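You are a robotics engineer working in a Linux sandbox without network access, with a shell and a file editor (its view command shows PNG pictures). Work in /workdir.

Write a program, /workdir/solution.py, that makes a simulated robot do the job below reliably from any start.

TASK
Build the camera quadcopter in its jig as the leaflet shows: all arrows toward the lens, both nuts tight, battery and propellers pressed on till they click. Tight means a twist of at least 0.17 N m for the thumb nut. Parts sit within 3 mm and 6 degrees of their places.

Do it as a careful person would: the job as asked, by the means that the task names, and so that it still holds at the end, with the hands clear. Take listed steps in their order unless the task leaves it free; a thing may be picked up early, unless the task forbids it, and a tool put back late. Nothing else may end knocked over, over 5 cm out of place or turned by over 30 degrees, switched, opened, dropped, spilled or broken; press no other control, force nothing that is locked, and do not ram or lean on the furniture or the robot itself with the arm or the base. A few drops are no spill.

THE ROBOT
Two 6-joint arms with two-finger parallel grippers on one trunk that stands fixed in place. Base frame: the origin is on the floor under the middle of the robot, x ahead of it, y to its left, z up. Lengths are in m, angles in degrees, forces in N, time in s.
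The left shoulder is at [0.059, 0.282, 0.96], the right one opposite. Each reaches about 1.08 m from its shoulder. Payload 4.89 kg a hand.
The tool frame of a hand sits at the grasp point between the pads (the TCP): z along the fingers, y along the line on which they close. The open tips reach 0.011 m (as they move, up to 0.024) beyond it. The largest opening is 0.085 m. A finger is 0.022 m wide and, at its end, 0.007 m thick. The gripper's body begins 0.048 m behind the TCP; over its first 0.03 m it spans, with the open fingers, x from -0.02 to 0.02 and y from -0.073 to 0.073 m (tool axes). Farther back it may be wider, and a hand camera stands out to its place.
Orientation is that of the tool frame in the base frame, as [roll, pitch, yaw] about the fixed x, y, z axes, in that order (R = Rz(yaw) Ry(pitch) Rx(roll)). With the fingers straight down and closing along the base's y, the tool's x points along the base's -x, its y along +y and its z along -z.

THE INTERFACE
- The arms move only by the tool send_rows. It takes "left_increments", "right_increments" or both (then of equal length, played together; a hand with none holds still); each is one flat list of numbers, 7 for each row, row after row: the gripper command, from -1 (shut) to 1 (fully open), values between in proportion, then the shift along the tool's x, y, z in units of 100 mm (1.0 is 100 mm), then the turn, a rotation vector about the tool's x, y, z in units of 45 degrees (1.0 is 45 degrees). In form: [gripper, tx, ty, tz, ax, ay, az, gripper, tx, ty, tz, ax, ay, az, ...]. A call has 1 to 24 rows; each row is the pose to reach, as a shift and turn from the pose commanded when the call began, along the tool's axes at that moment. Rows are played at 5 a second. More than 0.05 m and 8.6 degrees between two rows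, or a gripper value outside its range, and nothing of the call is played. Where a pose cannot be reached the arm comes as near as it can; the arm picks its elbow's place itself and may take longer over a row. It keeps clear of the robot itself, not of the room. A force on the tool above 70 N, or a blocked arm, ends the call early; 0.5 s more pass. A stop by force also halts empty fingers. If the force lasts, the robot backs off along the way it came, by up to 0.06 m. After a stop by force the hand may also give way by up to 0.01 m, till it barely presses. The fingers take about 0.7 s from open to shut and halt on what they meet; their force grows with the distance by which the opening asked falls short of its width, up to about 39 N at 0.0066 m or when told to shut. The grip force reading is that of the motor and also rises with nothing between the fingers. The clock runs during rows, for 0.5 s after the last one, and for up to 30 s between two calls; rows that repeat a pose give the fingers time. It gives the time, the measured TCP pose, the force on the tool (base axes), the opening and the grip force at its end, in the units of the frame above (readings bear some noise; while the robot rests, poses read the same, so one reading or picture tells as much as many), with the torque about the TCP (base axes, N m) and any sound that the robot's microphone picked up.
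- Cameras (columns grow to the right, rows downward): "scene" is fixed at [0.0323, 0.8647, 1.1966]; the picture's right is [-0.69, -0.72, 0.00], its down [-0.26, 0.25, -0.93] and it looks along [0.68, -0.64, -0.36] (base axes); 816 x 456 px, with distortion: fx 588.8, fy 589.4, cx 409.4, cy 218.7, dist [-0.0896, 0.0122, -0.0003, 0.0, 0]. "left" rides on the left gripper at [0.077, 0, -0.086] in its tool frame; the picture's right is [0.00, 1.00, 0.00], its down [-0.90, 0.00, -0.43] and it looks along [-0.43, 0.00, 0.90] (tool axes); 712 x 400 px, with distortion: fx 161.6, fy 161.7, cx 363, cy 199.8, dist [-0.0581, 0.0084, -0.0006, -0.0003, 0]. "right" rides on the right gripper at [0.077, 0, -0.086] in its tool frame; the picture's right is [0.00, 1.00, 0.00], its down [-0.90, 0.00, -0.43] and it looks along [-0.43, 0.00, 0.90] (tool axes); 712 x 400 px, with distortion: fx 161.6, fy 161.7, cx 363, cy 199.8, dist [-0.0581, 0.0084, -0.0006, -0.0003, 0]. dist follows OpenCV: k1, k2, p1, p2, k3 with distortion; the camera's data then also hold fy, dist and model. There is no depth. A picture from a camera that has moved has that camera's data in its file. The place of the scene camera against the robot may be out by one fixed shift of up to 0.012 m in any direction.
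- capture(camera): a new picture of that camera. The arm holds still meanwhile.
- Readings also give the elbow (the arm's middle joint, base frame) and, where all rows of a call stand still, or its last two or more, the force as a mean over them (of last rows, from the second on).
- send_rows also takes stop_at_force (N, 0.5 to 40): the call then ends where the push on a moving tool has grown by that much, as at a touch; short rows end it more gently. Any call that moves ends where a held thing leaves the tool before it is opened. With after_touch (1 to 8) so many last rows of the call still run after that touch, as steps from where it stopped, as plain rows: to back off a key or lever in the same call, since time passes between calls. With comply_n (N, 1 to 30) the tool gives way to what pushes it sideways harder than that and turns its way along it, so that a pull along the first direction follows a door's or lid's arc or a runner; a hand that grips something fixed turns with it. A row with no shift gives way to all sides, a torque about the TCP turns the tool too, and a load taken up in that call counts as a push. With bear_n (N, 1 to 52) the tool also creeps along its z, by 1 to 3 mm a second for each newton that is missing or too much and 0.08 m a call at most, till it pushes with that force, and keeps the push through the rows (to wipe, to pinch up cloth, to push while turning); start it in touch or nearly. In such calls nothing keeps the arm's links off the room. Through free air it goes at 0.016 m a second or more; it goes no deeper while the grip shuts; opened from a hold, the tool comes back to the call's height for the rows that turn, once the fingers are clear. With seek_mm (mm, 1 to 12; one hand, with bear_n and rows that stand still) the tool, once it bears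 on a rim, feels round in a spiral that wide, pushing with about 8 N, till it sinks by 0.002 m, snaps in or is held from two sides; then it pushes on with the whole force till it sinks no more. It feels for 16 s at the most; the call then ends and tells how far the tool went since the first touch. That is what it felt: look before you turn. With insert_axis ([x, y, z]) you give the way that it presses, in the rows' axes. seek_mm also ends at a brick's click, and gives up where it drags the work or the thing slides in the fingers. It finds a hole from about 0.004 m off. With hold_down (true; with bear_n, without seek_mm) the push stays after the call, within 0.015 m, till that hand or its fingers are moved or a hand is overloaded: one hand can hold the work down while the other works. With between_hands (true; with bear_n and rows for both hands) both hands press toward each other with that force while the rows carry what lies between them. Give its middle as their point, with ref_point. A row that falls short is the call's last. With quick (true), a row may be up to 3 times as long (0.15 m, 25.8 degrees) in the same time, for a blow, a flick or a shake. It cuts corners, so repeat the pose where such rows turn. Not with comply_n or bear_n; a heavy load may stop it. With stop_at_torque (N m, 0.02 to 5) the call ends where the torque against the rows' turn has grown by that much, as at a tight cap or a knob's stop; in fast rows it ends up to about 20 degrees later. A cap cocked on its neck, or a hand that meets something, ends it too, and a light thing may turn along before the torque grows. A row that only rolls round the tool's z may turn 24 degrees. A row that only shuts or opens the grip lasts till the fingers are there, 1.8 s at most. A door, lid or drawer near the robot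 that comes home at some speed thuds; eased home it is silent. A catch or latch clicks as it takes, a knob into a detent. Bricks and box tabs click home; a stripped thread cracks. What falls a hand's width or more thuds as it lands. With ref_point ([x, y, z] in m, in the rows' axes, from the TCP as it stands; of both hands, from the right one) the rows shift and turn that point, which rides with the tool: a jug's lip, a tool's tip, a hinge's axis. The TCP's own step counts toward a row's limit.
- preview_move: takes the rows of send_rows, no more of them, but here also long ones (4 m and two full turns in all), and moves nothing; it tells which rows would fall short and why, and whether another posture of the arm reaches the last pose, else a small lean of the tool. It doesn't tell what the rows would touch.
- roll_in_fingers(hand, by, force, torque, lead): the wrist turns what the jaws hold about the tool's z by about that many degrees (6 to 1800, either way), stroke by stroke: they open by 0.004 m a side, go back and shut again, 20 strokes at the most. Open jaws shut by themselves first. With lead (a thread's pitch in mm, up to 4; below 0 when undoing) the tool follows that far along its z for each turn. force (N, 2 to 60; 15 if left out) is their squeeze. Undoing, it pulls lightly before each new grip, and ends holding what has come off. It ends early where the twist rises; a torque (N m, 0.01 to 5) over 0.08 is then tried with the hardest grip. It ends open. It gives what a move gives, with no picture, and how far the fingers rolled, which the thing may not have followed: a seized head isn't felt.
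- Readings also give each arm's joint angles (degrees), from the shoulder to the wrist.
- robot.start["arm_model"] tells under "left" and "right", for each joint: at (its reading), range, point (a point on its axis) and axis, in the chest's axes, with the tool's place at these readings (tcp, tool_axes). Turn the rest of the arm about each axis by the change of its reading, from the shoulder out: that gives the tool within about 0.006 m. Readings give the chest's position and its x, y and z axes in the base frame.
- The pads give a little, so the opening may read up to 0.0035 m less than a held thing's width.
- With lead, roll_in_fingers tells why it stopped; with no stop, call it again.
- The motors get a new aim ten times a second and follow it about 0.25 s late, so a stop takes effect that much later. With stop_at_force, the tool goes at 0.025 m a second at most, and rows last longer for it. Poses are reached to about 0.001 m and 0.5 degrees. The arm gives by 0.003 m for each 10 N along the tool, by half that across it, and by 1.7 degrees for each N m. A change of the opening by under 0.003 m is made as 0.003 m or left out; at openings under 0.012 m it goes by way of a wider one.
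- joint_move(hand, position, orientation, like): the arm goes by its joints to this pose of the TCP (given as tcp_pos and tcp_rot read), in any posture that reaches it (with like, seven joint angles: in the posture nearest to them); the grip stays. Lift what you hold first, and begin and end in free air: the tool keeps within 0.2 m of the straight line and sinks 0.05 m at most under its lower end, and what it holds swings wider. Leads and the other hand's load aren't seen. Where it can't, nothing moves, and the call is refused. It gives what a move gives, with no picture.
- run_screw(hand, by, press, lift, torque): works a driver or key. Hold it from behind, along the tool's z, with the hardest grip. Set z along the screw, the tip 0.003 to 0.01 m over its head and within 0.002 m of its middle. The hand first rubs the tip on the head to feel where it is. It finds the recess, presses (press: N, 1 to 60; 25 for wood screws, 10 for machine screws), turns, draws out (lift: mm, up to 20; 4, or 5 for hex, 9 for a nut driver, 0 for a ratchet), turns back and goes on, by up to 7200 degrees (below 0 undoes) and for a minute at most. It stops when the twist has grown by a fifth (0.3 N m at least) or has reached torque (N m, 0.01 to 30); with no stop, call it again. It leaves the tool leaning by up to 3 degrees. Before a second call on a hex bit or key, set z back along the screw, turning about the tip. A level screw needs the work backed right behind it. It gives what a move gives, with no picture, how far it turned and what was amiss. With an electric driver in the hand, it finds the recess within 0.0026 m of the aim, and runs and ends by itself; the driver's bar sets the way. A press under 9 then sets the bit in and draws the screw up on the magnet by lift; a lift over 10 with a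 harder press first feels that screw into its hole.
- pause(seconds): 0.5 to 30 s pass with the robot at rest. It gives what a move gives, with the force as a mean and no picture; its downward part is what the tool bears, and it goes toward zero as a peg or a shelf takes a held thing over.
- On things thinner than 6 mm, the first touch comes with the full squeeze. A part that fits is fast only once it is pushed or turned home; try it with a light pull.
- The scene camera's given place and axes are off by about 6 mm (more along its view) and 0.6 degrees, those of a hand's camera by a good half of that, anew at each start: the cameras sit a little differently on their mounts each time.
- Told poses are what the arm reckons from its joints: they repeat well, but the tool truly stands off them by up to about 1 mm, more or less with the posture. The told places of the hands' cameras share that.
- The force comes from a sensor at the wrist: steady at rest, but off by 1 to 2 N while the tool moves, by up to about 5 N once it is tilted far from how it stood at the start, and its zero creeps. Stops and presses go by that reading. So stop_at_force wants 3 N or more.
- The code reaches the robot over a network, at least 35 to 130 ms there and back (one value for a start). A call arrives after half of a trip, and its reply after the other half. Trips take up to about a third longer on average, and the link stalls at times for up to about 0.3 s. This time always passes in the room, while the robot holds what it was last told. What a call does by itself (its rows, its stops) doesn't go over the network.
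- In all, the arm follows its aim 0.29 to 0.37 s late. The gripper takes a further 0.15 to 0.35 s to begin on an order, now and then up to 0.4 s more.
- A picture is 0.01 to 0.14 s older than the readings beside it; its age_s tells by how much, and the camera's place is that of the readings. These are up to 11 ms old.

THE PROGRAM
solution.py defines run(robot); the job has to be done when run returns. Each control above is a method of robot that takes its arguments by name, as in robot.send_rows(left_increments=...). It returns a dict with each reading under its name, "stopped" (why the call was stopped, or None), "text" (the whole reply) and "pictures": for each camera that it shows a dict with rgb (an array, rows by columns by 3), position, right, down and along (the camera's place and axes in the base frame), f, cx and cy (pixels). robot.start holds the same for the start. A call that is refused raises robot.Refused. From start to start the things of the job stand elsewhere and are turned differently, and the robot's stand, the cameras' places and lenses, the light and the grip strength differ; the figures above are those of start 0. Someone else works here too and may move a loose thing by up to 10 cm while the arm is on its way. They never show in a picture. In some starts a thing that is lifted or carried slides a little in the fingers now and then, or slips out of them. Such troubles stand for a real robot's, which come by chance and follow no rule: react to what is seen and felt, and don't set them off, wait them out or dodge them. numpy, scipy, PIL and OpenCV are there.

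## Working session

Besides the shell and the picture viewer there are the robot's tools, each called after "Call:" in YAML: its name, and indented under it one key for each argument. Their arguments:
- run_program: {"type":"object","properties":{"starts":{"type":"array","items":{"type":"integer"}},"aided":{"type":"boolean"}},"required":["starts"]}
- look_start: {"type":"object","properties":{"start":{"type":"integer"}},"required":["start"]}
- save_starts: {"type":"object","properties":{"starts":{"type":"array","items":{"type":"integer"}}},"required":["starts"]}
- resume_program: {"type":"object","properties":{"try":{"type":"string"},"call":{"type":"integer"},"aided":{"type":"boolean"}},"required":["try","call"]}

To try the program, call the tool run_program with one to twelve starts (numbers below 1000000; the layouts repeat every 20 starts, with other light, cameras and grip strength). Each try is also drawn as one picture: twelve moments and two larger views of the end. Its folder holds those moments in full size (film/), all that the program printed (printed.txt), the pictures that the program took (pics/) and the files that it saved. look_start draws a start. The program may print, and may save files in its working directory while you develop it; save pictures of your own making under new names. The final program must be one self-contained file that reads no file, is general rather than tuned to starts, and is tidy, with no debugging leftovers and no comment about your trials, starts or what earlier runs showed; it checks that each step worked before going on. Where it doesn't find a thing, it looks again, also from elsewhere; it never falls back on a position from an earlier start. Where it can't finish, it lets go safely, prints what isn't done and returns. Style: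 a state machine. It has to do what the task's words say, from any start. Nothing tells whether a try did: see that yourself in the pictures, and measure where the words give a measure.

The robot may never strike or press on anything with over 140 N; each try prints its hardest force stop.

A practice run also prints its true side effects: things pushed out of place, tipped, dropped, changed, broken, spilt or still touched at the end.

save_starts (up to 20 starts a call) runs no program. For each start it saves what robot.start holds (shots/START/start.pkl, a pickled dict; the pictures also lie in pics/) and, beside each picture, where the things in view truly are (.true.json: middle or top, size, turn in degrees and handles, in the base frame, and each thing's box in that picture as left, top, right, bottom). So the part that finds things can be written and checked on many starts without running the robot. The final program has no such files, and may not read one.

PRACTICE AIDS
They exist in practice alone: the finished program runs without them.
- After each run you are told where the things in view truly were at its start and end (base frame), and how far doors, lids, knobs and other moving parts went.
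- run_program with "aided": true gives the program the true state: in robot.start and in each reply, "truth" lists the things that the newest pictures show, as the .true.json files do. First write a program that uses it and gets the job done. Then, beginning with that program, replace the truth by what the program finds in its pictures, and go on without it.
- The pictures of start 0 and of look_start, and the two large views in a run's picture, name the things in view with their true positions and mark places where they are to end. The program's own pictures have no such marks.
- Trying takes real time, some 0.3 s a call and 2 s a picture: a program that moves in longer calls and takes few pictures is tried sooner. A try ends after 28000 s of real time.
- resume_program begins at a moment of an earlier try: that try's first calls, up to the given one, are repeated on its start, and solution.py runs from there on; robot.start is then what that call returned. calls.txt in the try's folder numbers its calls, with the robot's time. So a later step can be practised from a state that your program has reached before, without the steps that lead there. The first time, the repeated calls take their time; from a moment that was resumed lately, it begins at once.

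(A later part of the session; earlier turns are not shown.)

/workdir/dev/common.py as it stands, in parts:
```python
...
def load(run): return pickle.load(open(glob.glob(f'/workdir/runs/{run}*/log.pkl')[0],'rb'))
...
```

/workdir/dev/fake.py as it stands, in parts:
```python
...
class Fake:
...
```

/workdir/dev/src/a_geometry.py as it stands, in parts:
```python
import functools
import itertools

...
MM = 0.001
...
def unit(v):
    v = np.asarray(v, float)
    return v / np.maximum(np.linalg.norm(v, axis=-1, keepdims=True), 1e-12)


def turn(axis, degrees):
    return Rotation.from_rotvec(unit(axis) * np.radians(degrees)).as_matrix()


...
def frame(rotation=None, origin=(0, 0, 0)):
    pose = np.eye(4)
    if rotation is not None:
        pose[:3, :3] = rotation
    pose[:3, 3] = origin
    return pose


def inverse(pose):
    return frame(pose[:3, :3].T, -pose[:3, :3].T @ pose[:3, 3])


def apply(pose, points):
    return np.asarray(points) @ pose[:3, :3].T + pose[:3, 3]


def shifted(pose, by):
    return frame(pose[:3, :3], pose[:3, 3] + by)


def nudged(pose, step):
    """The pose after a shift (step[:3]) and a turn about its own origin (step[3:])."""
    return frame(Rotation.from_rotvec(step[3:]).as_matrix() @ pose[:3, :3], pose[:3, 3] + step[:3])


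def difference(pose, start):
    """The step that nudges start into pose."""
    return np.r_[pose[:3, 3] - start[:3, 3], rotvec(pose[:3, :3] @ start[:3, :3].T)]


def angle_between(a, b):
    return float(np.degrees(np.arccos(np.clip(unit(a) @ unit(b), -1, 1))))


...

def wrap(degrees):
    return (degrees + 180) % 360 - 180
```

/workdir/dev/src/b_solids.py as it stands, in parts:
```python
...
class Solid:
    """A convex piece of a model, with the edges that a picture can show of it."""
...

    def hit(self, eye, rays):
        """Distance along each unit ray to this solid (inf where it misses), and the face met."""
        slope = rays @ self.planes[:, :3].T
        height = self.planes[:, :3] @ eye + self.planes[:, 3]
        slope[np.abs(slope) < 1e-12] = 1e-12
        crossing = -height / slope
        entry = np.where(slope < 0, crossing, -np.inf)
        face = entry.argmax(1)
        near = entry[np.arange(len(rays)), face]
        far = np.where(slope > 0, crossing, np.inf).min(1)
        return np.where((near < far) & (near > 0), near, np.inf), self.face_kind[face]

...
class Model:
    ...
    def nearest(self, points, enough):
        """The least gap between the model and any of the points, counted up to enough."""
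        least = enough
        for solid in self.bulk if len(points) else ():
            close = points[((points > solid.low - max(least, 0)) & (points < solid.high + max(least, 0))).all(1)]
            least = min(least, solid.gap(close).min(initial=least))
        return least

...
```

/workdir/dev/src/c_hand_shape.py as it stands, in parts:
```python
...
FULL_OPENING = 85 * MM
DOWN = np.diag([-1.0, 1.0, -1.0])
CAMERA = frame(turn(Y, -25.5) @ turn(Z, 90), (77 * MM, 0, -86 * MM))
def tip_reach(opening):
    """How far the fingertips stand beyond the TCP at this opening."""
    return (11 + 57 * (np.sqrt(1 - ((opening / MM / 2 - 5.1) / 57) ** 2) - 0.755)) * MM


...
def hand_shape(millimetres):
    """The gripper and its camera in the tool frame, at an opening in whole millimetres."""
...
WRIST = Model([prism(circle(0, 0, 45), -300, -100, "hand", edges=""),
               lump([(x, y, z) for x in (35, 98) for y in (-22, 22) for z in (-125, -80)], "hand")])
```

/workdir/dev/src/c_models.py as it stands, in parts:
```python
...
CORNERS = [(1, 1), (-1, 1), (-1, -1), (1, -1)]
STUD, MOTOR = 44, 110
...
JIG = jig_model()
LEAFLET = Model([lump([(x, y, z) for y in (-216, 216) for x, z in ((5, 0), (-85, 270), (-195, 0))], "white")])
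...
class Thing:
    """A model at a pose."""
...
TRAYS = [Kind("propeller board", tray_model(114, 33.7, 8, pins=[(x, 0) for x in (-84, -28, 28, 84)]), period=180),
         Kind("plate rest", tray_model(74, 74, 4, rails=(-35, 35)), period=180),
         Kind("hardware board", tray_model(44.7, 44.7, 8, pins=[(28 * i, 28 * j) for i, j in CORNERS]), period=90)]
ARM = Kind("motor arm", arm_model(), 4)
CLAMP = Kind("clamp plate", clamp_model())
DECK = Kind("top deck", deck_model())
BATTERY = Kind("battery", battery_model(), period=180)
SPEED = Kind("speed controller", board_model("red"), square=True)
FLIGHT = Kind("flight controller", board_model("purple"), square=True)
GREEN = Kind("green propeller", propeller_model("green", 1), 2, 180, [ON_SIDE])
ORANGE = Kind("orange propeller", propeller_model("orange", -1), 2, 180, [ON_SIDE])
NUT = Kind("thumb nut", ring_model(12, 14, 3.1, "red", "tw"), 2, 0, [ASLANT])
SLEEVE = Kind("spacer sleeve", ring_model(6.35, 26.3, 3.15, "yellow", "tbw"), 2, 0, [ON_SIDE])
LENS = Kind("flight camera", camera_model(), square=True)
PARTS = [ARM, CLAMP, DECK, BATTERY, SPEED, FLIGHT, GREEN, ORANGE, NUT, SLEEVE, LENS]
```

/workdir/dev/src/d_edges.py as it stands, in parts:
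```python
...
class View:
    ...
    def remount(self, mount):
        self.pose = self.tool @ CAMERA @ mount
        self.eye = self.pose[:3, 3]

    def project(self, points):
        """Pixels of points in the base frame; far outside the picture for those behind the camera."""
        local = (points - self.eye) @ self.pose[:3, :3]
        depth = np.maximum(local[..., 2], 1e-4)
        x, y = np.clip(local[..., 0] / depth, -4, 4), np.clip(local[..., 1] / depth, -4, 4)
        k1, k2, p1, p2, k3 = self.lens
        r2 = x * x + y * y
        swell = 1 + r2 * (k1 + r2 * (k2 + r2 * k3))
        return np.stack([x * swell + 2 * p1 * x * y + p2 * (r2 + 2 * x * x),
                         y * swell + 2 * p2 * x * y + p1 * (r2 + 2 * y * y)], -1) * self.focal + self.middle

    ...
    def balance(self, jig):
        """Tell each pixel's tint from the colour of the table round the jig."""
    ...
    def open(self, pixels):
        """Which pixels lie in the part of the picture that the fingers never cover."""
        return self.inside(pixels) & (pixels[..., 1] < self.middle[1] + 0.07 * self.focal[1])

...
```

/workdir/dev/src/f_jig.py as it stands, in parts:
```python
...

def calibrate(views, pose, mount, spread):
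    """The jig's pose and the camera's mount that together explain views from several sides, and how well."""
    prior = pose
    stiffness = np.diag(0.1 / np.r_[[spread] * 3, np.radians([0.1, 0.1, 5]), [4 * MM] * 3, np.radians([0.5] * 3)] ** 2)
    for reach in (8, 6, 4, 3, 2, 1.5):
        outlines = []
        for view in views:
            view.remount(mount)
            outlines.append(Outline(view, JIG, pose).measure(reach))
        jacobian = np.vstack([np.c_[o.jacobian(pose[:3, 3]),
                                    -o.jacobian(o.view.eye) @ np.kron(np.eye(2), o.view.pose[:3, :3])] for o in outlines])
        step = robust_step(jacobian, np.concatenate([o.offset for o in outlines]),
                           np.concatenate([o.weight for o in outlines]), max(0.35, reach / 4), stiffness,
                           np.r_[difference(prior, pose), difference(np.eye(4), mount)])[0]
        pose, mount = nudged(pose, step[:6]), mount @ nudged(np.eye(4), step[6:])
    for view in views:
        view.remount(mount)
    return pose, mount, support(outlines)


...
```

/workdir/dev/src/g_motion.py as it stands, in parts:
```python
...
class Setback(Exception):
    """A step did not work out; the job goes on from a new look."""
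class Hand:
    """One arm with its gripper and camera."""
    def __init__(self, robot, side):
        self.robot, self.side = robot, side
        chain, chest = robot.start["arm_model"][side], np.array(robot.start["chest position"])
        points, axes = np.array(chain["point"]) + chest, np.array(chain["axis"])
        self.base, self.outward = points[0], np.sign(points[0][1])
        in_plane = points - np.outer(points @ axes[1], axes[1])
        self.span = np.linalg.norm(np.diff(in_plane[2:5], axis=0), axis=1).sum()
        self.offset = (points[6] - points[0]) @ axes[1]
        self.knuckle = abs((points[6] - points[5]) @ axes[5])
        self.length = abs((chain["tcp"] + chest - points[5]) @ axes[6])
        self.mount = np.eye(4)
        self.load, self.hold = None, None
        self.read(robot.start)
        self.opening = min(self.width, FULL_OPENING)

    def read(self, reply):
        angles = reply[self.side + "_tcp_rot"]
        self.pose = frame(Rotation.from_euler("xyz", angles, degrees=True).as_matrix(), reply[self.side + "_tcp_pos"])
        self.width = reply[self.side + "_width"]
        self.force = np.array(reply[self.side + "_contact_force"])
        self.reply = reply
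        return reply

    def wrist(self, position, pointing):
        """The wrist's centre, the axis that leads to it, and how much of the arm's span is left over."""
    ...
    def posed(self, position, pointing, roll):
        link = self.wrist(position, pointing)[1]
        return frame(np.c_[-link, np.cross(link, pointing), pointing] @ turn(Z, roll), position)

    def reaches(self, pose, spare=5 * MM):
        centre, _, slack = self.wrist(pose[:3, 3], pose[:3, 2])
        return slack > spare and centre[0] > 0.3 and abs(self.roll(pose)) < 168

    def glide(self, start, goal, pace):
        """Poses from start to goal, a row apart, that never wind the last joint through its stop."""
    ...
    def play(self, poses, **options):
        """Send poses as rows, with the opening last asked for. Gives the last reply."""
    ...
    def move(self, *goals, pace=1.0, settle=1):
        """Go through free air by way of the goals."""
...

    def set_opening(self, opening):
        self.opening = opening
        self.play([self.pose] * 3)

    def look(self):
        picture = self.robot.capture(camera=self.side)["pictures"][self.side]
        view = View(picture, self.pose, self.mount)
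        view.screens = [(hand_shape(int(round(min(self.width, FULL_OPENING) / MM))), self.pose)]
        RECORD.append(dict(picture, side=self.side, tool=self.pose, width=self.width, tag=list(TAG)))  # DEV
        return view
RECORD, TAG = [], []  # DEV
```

```bash
cd /workdir; python - <<'E'
def sub(p,a,b,n=1):
    s=open(p).read(); assert s.count(a)>=1,(p,a); open(p,'w').write(s.replace(a,b))
sub('dev/src/a_geometry.py','import functools\n','import copy\nimport functools\n')
sub('dev/src/a_geometry.py','''def wrap(degrees):''','''def tilt(pose):
    return angle_between(pose[:3, 2], Z)


def wrap(degrees):''')
sub('dev/src/b_solids.py','''    def hit(self, eye, rays):''','''    def moved(self, pose):
        rotation = pose[:3, :3]
        solid = Solid(apply(pose, self.vertices), self.colour, self.side_colour, rotation @ self.axis, self.bevel)
        solid.rims = (self.rims.reshape(-1, 3) @ rotation.T).reshape(-1, 12) + np.r_[pose[:3, 3], np.zeros(9)]
        solid.wall, solid.is_mark = self.wall and (*self.wall[:3], pose @ self.wall[3]), self.is_mark
        return solid

    def hit(self, eye, rays):''')
sub('dev/src/d_edges.py','''    def project(self, points):''','''    def aboard(self):
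        """The same view, in the frame of the tool that took it."""
        view = copy.copy(self)
        view.tool, view.screens = np.eye(4), [(model, inverse(self.tool) @ pose) for model, pose in self.screens[:1]]
        view.remount(self.mount)
        return view

    def project(self, points):''')
sub('dev/src/d_edges.py','''        self.pose = self.tool @ CAMERA @ mount
''','''        self.mount, self.pose = mount, self.tool @ CAMERA @ mount
''')
sub('dev/src/g_motion.py','''        self.mount = np.eye(4)
''','''        self.mount, self.bias = np.eye(4), np.zeros(3)
''')
sub('dev/src/g_motion.py','''        self.pose = frame(Rotation.from_euler("xyz", angles, degrees=True).as_matrix(), reply[self.side + "_tcp_pos"])
''','''        self.pose = frame(Rotation.from_euler("xyz", angles, degrees=True).as_matrix(),
                          reply[self.side + "_tcp_pos"] + self.bias)
''')
sub('dev/src/g_motion.py','''    def set_opening(self, opening):
        self.opening = opening
        self.play([self.pose] * 3)
''','''    def feel(self, goal, step, force):
        """Go straight to the goal in steps of this length, till the push has grown by the force. True at a touch."""
        whole = difference(goal, self.pose)
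        count = max(1, int(np.ceil(np.linalg.norm(whole[:3]) / step)))
        poses = [nudged(self.pose, whole * (i + 1) / count) for i in range(count)]
        return bool(self.play(poses, stop_at_force=force)["stopped"])

    def set_opening(self, opening):
        self.opening = opening
        self.play([self.pose] * 2)
''')
sub('dev/src/g_motion.py','''        view.screens = [(hand_shape(int(round(min(self.width, FULL_OPENING) / MM))), self.pose)]
''','''        view.screens = [(hand_shape(int(round(min(self.width, FULL_OPENING) / MM))), self.pose)]
''')
sub('dev/src/g_motion.py','''        RECORD.append(dict(picture, side=self.side, tool=self.pose, width=self.width, tag=list(TAG)))  # DEV
''','''        RECORD.append(dict(picture, side=self.side, tool=self.pose, width=self.width, tag=list(TAG), mount=self.mount))  # DEV
''')
sub('dev/src/g_motion.py','RECORD, TAG = [], []  # DEV','RECORD, TAG, LOG = [], [], []  # DEV\ndef note(*words): LOG.append(" ".join(str(np.round(w, 2)) if isinstance(w, (float, np.ndarray, np.floating)) else str(w) for w in words))  # DEV\ndef mmdeg(step): return np.r_[step[:3] / MM, np.degrees(step[3:])]  # DEV')
sub('dev/src/f_jig.py','def calibrate(views, pose, mount, spread):','def calibrate(views, pose, mount, height_spread):')
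sub('dev/src/f_jig.py','np.r_[[spread] * 3, np.radians([0.1, 0.1, 5])','np.r_[0.01, 0.01, height_spread, np.radians([0.1, 0.1, 5])')
E
cat > dev/src/h_world.py <<'E'
from f_jig import *  # DEV
from g_motion import *  # DEV


# ---------------------------------------------------------------- what stands on the table, and getting about

class World:
    """The table with the jig, the parts and whatever else must not be hit."""

    def __init__(self, hands):
        self.hands = hands
        self.jig, self.rim = None, None
        self.fixtures, self.seated, self.loose = [], [], []

    @property
    def table(self):
        return self.jig.pose[2, 3]

    def things(self, *but):
        return [thing for thing in [self.jig, *self.fixtures, *self.seated, *self.loose] if thing not in but]

    def cloud(self, things, near=None, within=np.inf):
        """Surface points of the things, optionally only those near a point as seen from above."""
        points = np.vstack([np.zeros((0, 3))] + [
            apply(thing.pose, thing.model.skin) for thing in things
            if near is None or np.linalg.norm((thing.centre - near)[:2]) < within + thing.model.radius])
        return points if near is None else points[np.linalg.norm((points - near)[:, :2], axis=1) < within]

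    def room(self, bodies, cloud, enough):
        """How far the (model, pose) bodies stay from the cloud, counted up to enough."""
        least = enough
        for model, pose in bodies:
            corners = apply(pose, model.vertices)
            low, high = corners.min(0), corners.max(0)
            points = cloud[cloud[:, 2] > low[2] - enough]
            points = points[((points > low - enough) & (points < high + enough)).all(1)]
            least = min(least, model.nearest(apply(inverse(pose), points), enough))
        return least

    def height(self, bodies):
        """How far the bodies stay above the table."""
        return min(apply(pose, model.vertices)[:, 2].min() for model, pose in bodies) - self.table

    def clearance(self, hand, tool, cloud, enough):
        """How far a hand at this pose, and what it holds, stay from the cloud and the table."""
        bodies = hand_bodies(tool, max(hand.opening, hand.width))
        bodies += [(hand.load.model, tool @ hand.hold)] if hand.load else []
        return min(self.room(bodies, cloud, enough), self.height(bodies))

    def rest_pose(self, hand):
        return hand.posed(hand.base + (0.36, 0.2 * hand.outward, 0.06), -Z, 0)

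    def park(self, hand):
        if np.linalg.norm(hand.pose[:3, 3] - self.rest_pose(hand)[:3, 3]) > 0.02:
            self.go(hand, self.rest_pose(hand))

    def travel(self, hand, goal, settle=1):
        """Bring a hand to the goal, with the other one out of its way."""
        for other in self.hands:
            if other is not hand:
                self.park(other)
        self.go(hand, goal, settle)

    def go(self, hand, goal, settle=1):
        cloud = self.cloud(self.things(hand.load))
        ends = [self.clearance(hand, pose, cloud, 15 * MM) for pose in (hand.pose, goal)]
        routes = [[goal]]
        for back, height in itertools.product((0, 0.05, 0.12, 0.2), (0.065, 0.09, 0.125, 0.17, 0.3)):
            first, last = (self.raised(hand, pose, height) for pose in (hand.pose, goal))
            aside = [self.raised(hand, shifted(pose, -back * X), height) for pose in (first, last)] if back else []
            routes.append([first, *aside, last, goal])
        for route in routes:
            poses = [pose for a, b in zip([hand.pose] + route, route) for pose in hand.glide(a, b, 0.3)]
            margins = [min(15 * MM, *(end - MM + 0.3 * np.linalg.norm(pose[:3, 3] - at[:3, 3])
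                                      for end, at in zip(ends, (hand.pose, goal)))) for pose in poses]
            if all(hand.reaches(pose, 0) and self.clearance(hand, pose, cloud, 15 * MM) >= margin
                   for pose, margin in zip(poses, margins)):
                low = min(pose[2, 3] for pose in (hand.pose, goal)) < self.table + 0.1
                return hand.move(*route, pace=1.0 if hand.load or low else 2.0, settle=settle)
        raise Setback(f"there is no clear way for the {hand.side} hand")

    def raised(self, hand, pose, height):
        """The pose lifted to this height over the table, and drawn in as far as the arm's reach demands."""
        pose = shifted(pose, Z * max(0, self.table + height - pose[2, 3]))
        roll, inward = hand.roll(pose), unit((hand.base - pose[:3, 3]) * [1, 1, 0])
        for step in np.arange(0, 0.15, 0.004):
            drawn = hand.posed(pose[:3, 3] + step * inward, pose[:3, 2], roll)
            if hand.reaches(drawn):
                return drawn
        return pose

    def viewpoint(self, hand, target, eye, like, size=0.0, give=0.3):
        """A pose with the camera near eye and the target in clear view, turned as much like `like` as may be."""
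        cloud = self.cloud(self.things(hand.load), near=eye, within=0.4 + give)
        outward = unit((eye - hand.base) * [1, 1, 0])
        options = itertools.product(range(-180, 180, 30), (0, 8, 16, 26, 38), np.arange(0, give + 0.001, 0.02),
                                    (0, 0.015, 0.03, 0.05, 0.08))
        for yaw, lean, back, rise in sorted(options, key=lambda option: np.abs(option) @ (1, 2.5, 1500, 400)):
            rotation, spot = turn(np.cross(outward, Z), lean) @ turn(Z, yaw) @ like, eye - back * outward + rise * Z
            x, y, z = (target - spot) @ rotation @ CAMERA[:3, :3]
            extent = np.degrees(size / np.linalg.norm(target - spot))
            if not (-50 + extent < np.degrees(np.arctan2(y, z)) < 4 - extent and abs(x) < z) or rotation[2, 2] > -0.65:
                continue
            tool = frame(rotation, spot - rotation @ CAMERA[:3, 3])
            if hand.reaches(tool, 8 * MM) and self.clearance(hand, tool, cloud, 0.013) > 0.012:
                return tool
        return None

    def observe(self, hand, target, eye, like, size=0.0, give=0.3):
        """A list with the view of the target from near eye; empty if the hand can't get there."""
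        tool = self.viewpoint(hand, target, eye, like, size, give)
        if tool is None:
            return []
        self.travel(hand, tool, settle=2)
        return [hand.look().balance(self.jig.pose)]
E
python - <<'E'
p='/workdir/dev/src/c_hand_shape.py'; s=open(p).read()
s+='''

def hand_bodies(tool, opening):
    return [(hand_shape(int(round(min(opening, FULL_OPENING) / MM))), tool), (WRIST, tool)]
'''
open(p,'w').write(s)
p='/workdir/dev/src/g_motion.py'; s=open(p).read()
s=s.replace("view.screens = [(hand_shape(int(round(min(self.width, FULL_OPENING) / MM))), self.pose)]","view.screens = hand_bodies(self.pose, self.width)[:1]")
open(p,'w').write(s)
E
cat > dev/src/i_plan.py <<'E'
from h_world import *  # DEV


# ---------------------------------------------------------------- how each part is held, and where it goes

class Grip:
    """A way to hold a part: the pads reach down to a spot (mm), turned by yaw and pitched about their line."""

    def __init__(self, spot, width, yaw, pitch, cost, aside=0.0):
        rotation = turn(Z, yaw) @ DOWN @ turn(Y, pitch)
        rising = rotation[:, 0] * np.sign(rotation[2, 0])
        tip = np.array(spot) + aside * rotation[:, 0] + rising * np.r_[[6 * (abs(pitch) < 45)] * 2, 11.2]
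        self.tool = frame(rotation, tip * MM - tip_reach(width * MM) * rotation[:, 2])
        self.width, self.pitch, self.cost = width * MM, abs(pitch), cost + abs(pitch) / 12


def grips(spots, width, yaws, cost=0.0, pitches=(0, 12, 24, 36), aside=0.0):
    """Grips at each of the spots, the earlier spots preferred."""
    return [Grip(spot, width, yaw, pitch, cost + 0.25 * rank, aside) for rank, spot in enumerate(spots)
            for yaw in yaws for pitch in sorted({sign * p for p in pitches for sign in (-1, 1)})]


ACROSS, SQUARE, ROUND = (0, 180), (0, 90, 180, 270), range(0, 360, 20)
BOARD_GRIPS = grips([(0, 0, 1.5), (0, 0, 3.5)], 40.2, ACROSS) + grips([(0, 0, 1.5), (0, 0, 3.5)], 40.2, (90, 270), 0.5)
HUB_GRIPS = grips([(0, 0, 1.5), (0, 0, 3.5), (0, 0, 5.5)], 14, ACROSS)
GRIPS = {ARM: grips([(x, 0, low) for low in (1.5, 3.5) for x in (47, 42, 80, 30, 68)], 15.8, ACROSS)
              + grips([(MOTOR, 0, 14)], 29.4, ROUND, 4),
         CLAMP: grips([(x, 0, 0.6) for x in (5, -5, 15, -15, 28, -28)], 56.2, ACROSS) + grips([(66, 0, 4)], 26.6, SQUARE, 4),
         SPEED: BOARD_GRIPS, FLIGHT: BOARD_GRIPS, GREEN: HUB_GRIPS, ORANGE: HUB_GRIPS,
         LENS: grips([(0, 0, 10), (0, 0, 13)], 19.6, ACROSS),
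         SLEEVE: [grip for aside in (0, -4, 4) for grip in grips([(0, 0, 11)], 12.7, ROUND, abs(aside) / 10, aside=aside)]
                 + grips([(0, 0, 8), (0, 0, 4)], 12.7, ROUND, 2, (48, 60)),
         DECK: grips([(0, 0, 0.5), (6, 0, 0.5), (-6, 0, 0.5), (0, 0, 3)], 36.6, ACROSS),
         NUT: grips([(0, 0, 8), (0, 0, 5)], 24, ROUND, pitches=(0, 12, 24, 36, 44)),
         BATTERY: grips([(0, 0, 10), (8, 0, 10), (-8, 0, 10)], 29.2, ACROSS)}


class Step:
    """One part to be fitted: its seat in the jig (mm), and how far over it the part meets its guides."""

    def __init__(self, stage, kind, seat, entry, yaw=0.0, turns=(0,), pitch=36):
        self.stage, self.kind, self.entry, self.pitch = stage, kind, entry * MM, pitch
        self.seat, self.turns = frame(turn(Z, yaw), np.array(seat) * MM), turns
        self.carrier = self.part = None


def leaflet_steps():
    diagonals = [np.degrees(np.arctan2(j, i)) for i, j in CORNERS]
    arms = [Step(2, ARM, (0, 0, 18), 9.5, yaw) for yaw in diagonals]
    steps = arms + [Step(3, CLAMP, (0, 0, 28), 44), Step(4, SPEED, (0, 0, 31), 21),
                    Step(5, LENS, (66, 0, 31), 8.2), Step(5, FLIGHT, (0, 0, 40), 12),
                    *[Step(6, SLEEVE, (STUD * side, 0, 31), 41, turns=ROUND) for side in (-1, 1)],
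                    Step(7, DECK, (0, 0, 57), 15),
                    *[Step(8, NUT, (STUD * side, 0, 60), 12, turns=ROUND, pitch=0) for side in (-1, 1)],
                    Step(9, BATTERY, (0, 0, 60), 8, turns=ACROSS)]
    for (i, j), arm in zip(CORNERS, arms):
        steps.append(Step(10, ORANGE if i == j else GREEN, (MOTOR, 0, 31), 13, turns=range(0, 360, 30)))
        steps[-1].carrier = arm
    return steps


# ---------------------------------------------------------------- choosing what to do next

class Access:
    """A hand with a grip on a part at some pose: what it costs, how wide the fingers may open, what is in the way."""

    def __init__(self, hand, grip, pose, cost):
        self.hand, self.grip, self.pose, self.cost = hand, grip, pose, cost
        self.tool = pose @ grip.tool
        self.opening, self.blockers = None, None


class Planner:
    """Finds hands, grips and free places by which a part can be taken and put."""

    BLOCKED = 8

    def __init__(self, world):
        self.world = world

    def reachable(self, grip_list, poses, hands=None):
        """Every hand and grip that reaches one of the (pose, cost) pairs, the cheapest first."""
        options = []
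        for (pose, cost), grip in itertools.product(poses, grip_list):
            tool = pose @ grip.tool
            lean = 180 - tilt(tool)
            for hand in (hands or self.world.hands) if lean < 63 else ():
                if hand.reaches(tool) and hand.reaches(shifted(tool, 0.05 * Z)):
                    strain = max(0, 1 - hand.wrist(tool[:3, 3], tool[:3, 2])[2] / 0.05) + max(0, abs(hand.roll(tool)) - 120) / 60
                    options.append(Access(hand, grip, pose, cost + lean / 30 + strain))
        return sorted(options, key=lambda access: access.cost)

    def check(self, access, part, margins):
        """Whether the fingers have room, if need be once loose things are cleared away; completes the access."""
        if access.blockers is None:
            world, tool, width = self.world, access.tool, access.grip.width
            access.blockers, shut = [], hand_bodies(tool, width)
            fixed = world.cloud(world.things(part, *world.loose), tool[:3, 3], 0.25)
            loose = {thing: world.cloud([thing], tool[:3, 3], 0.15) for thing in world.loose if thing is not part}
            best = np.inf
            for rank, margin in enumerate(margins if world.height(shut) > 0.2 * MM else ()):
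                bodies = shut[:1] + hand_bodies(tool, width + 2 * margin)
                rooms = {thing: world.room(bodies, cloud, 3 * MM) for thing, cloud in loose.items() if len(cloud)}
                blockers = [thing for thing, room in rooms.items() if room < 0.6 * MM]
                room = min([world.room(bodies, fixed, 3 * MM)] + [rooms[thing] for thing in rooms if thing not in blockers])
                cost = 0.4 * rank + 0.3 * (3 - room / MM) + self.BLOCKED * len(blockers)
                if room > 0.4 * MM and cost < best:
                    best, access.opening, access.blockers = cost, width + 2 * margin, blockers
                if best < 0.4 * (rank + 1):
                    break
            access.cost += best
        return access.cost < np.inf

    def in_the_way(self, part, pose, rise):
        """The loose things that a part would meet on its way straight up from a pose."""
        bodies = [(part.model, shifted(pose, lift * Z)) for lift in np.arange(rise, 0.045, 0.003)]
        return [thing for thing in self.world.loose if thing is not part
                and self.world.room(bodies, self.world.cloud([thing]), 2 * MM) < 1.5 * MM]

    def takings(self, part, pose=None):
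        return self.reachable(GRIPS[part.kind], [(part.pose if pose is None else pose, 0)])

    def can_take(self, access, part):
        return self.check(access, part, (5 * MM, 3.5 * MM, 2.2 * MM))

    def can_leave(self, access, part):
        return self.check(access, part, (3 * MM, 1.8 * MM))

    def seatings(self, step):
        seat = (step.carrier.part if step.carrier else self.world.jig).pose @ step.seat
        poses = [(seat @ frame(turn(Z, yaw)), 0.02 * abs(wrap(2 * yaw)) * bool(step.carrier)) for yaw in step.turns]
        return self.reachable([grip for grip in GRIPS[step.kind] if grip.pitch <= step.pitch], poses)

    def best_pair(self, part, takings, leavings, limit=np.inf):
        """The cheapest way to take a part and leave it again with one hand and grip: (cost, taking, leaving)."""
        best, by_grip = (limit, None, None), {}
        for leaving in leavings:
            by_grip.setdefault((leaving.hand, leaving.grip), []).append(leaving)
        pairs = [(taking.grip.cost + taking.cost + leaving.cost, taking, leaving)
                 for taking in takings for leaving in by_grip.get((taking.hand, taking.grip), ())]
        for least, taking, leaving in sorted(pairs, key=lambda pair: pair[0])[:400]:
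            if least > best[0] - 0.5:
                break
            if self.can_take(taking, part) and self.can_leave(leaving, part):
                best = min(best, (taking.grip.cost + taking.cost + leaving.cost, taking, leaving), key=lambda pair: pair[0])
        return best
E
cat > /tmp/p.py <<'E'
import sys; sys.path[:0]=['/workdir/dev']
from common import *
from i_plan import *
from fake import Fake
K={k.name:k for k in TRAYS+PARTS}
def mkworld(l):
    r=Fake(l,[]); w=World([Hand(r,s) for s in('left','right')])
    F=pickle.load(open(f'/workdir/dev/found/{l}.pkl','rb'))
    w.jig=Thing(JIG,F[0][1]); w.fixtures=[Thing(LEAFLET,F[1][1])]+[Thing(K[n].model,T,K[n]) for n,T,q in F[2:5]]
    w.loose=[Thing(K[n].model,T,K[n]) for n,T,q in F[5:]]
    return w
if __name__=='__main__':
  for l in map(int,sys.argv[1:]):
    w=mkworld(l); P=Planner(w); txt=''; t=time.time()
    for st in leaflet_steps():
        S=P.seatings(st); parts=[p for p in w.loose if p.kind is st.kind]
        opts=[(P.best_pair(p,P.takings(p),S),p) for p in parts]
        (c,a,b),p=min(opts,key=lambda o:o[0][0])
        ok=next((s for s in sorted(S,key=lambda s:s.cost+s.grip.cost) if P.can_leave(s,p)),None)
        tk=next((s for s in sorted(P.takings(p),key=lambda s:s.cost+s.grip.cost) if P.can_take(s,p)),None)
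        txt+=f' {st.kind.name[:3]}:'+(f'{c:.0f}'+(f'p{a.grip.pitch}' if a.grip.pitch else '')+'B'*len(a.blockers+b.blockers) if a else 'R')
        if not a or a.grip.pitch: txt+='('+(f'p{tk.grip.pitch}' if tk else 'NOTAKE')+','+(f'p{ok.grip.pitch}' if ok else 'NOSEAT')+')'
        txt+='W'*len(P.in_the_way(p,p.pose,.004))+'S'*len(P.in_the_way(p,S[0].pose,0) if S else [])
        w.loose.remove(p); p.pose=(b or ok).pose if (b or ok) else w.jig.pose@st.seat; w.seated.append(p); st.part=p
    print(l,f'{time.time()-t:.0f}s',txt,flush=True)
E
export OMP_NUM_THREADS=1 OPENBLAS_NUM_THREADS=1; timeout 500 python /tmp/p.py 3 7
```

```text
3 17s  mot:1 mot:1 mot:1 mot:1 cla:1 spe:0 fli:0 fli:1 spa:0 spa:1 top:0 thu:0 thu:0 bat:0 ora:0 gre:1 ora:0 gre:1
7 14s  mot:1 mot:3p12(p0,p0) mot:9BW mot:1 cla:1 spe:1 fli:0 fli:2p12(p12,p0) spa:2p12(p0,p12) spa:1 top:1 thu:R(p0,NOSEAT) thu:R(p36,p0) bat:1 ora:0 gre:4p24(p12,p12) ora:R(NOTAKE,p12) gre:R(NOTAKE,p0)
```

```bash
cd /workdir; python - <<'E'
def sub(p,a,b,n=1):
    s=open(p).read(); assert s.count(a)>=1,(p,a); open(p,'w').write(s.replace(a,b))
p='dev/src/i_plan.py'
sub(p,'def reachable(self, grip_list, poses, hands=None):','def reachable(self, grip_list, poses, rise=0.03, hands=None):')
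sub(p,'hand.reaches(tool) and hand.reaches(shifted(tool, 0.05 * Z))','hand.reaches(tool, 3 * MM) and hand.reaches(shifted(tool, rise * Z), 3 * MM)')
sub(p,'if grip.pitch <= step.pitch], poses)','if grip.pitch <= step.pitch], poses, step.entry + 6 * MM)')
E
cat > /tmp/q.py <<'E'
exec(open('/tmp/p.py').read().split("if __name__")[0])
for l in(7,18,19,14,11):
  w=mkworld(l)
  for h in w.hands:
    p=apply(w.jig.pose,(-.044,0,.092))
    print(l,h.side,h.base,[round(h.wrist(p+z*Z,-Z)[2]*1000,1) for z in(0,.02,.04)], [round(h.wrist(p,turn(np.cross(unit((p-h.base)*[1,1,0]),Z),a)@-Z)[2]*1000,1) for a in(1,2,3)])
E
python /tmp/q.py; export OMP_NUM_THREADS=1 OPENBLAS_NUM_THREADS=1; (python /tmp/p.py $(seq 0 9) > /tmp/d1.txt 2>&1 &  python /tmp/p.py $(seq 10 19) > /tmp/d2.txt 2>&1; wait); cat /tmp/d1.txt /tmp/d2.txt | sed -E 's/[a-z]{3}:[0-2]( |$)//g'
```

```text
7 left [0.06 0.42 0.96] [np.float64(3.1), np.float64(0.0), np.float64(-3.5)] [np.float64(7.5), np.float64(12.0), np.float64(16.4)]
7 right [ 0.06 -0.42  0.96] [np.float64(4.1), np.float64(1.1), np.float64(-2.4)] [np.float64(8.6), np.float64(13.0), np.float64(17.5)]
18 left [0.06 0.42 0.96] [np.float64(25.3), np.float64(22.1), np.float64(18.5)] [np.float64(29.7), np.float64(34.2), np.float64(38.6)]
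18 right [ 0.06 -0.42  0.96] [np.float64(-20.8), np.float64(-23.8), np.float64(-27.2)] [np.float64(-16.4), np.float64(-12.0), np.float64(-7.5)]
19 left [0.06 0.42 0.96] [np.float64(44.7), np.float64(41.5), np.float64(37.8)] [np.float64(49.2), np.float64(53.6), np.float64(58.0)]
19 right [ 0.06 -0.42  0.96] [np.float64(-47.0), np.float64(-49.8), np.float64(-53.2)] [np.float64(-42.5), np.float64(-38.1), np.float64(-33.7)]
14 left [0.06 0.42 0.96] [np.float64(47.5), np.float64(44.3), np.float64(40.6)] [np.float64(52.0), np.float64(56.5), np.float64(60.9)]
14 right [ 0.06 -0.42  0.96] [np.float64(47.5), np.float64(44.3), np.float64(40.6)] [np.float64(52.0), np.float64(56.4), np.float64(60.9)]
11 left [0.06 0.42 0.96] [np.float64(22.9), np.float64(19.8), np.float64(16.2)] [np.float64(27.4), np.float64(31.8), np.float64(36.2)]
11 right [ 0.06 -0.42  0.96] [np.float64(71.5), np.float64(68.2), np.float64(64.4)] [np.float64(75.9), np.float64(80.4), np.float64(84.8)]
0 13s  mot:1S mot:7p12(p12,p0) spe:2p12(p0,p0) fli:3p12(p0,p0)W 
1 21s  mot:9BW cla:5 spa:2p12(p12,p0) bat:2p12(p12,p0) 
2 16s  ora:3p12(p12,p0) 
3 16s  
4 21s  mot:9BW cla:3p12(p0,p0) fli:3p12(p12,p0) thu:R(p0,p0) bat:R(NOTAKE,p0) ora:3p12(p12,p0) 
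5 12s  thu:R(p0,p0) 
6 18s  mot:1W mot:4p12(p0,p0) spe:1W fli:R(NOTAKE,p0) fli:1W gre:2p12(p12,p0)
7 15s  mot:3p12(p0,p0) mot:9BW fli:2p12(p12,p0) thu:R(p0,NOSEAT) thu:R(p24,p0) gre:4p24(p12,p0) ora:R(NOTAKE,p0) gre:R(NOTAKE,p0)
8 15s  
9 18s  gre:R(NOTAKE,p0)
10 18s  spe:1W 
11 15s  mot:2p12(p0,p0) spa:R(p60,p0) gre:3p12(p12,p0) ora:5p24(p24,p0) 
12 15s  mot:4 gre:R(NOTAKE,p0)
13 30s  mot:9BW gre:2p12(p0,p0) gre:R(NOTAKE,p0)
14 20s  mot:9BW gre:2p12(p0,p0) ora:6p36(p36,p0) gre:4p12(p12,p0)
15 16s  ora:R(NOTAKE,p0) gre:5p24(p24,p0)
16 29s  mot:1S mot:9BW 
17 18s  cla:4p12(p0,p0) 
18 11s  mot:2p12(p0,p12) mot:10p36(p36,p0) spe:5p24(p12,p0) gre:3p12(p0,p12) ora:3p12(p12,p0) gre:4p24(p24,p0)
19 11s  cla:2p12(p0,p0) spe:3p12(p0,p0) top:2p12(p0,p0) gre:3p12(p0,p12) 
```

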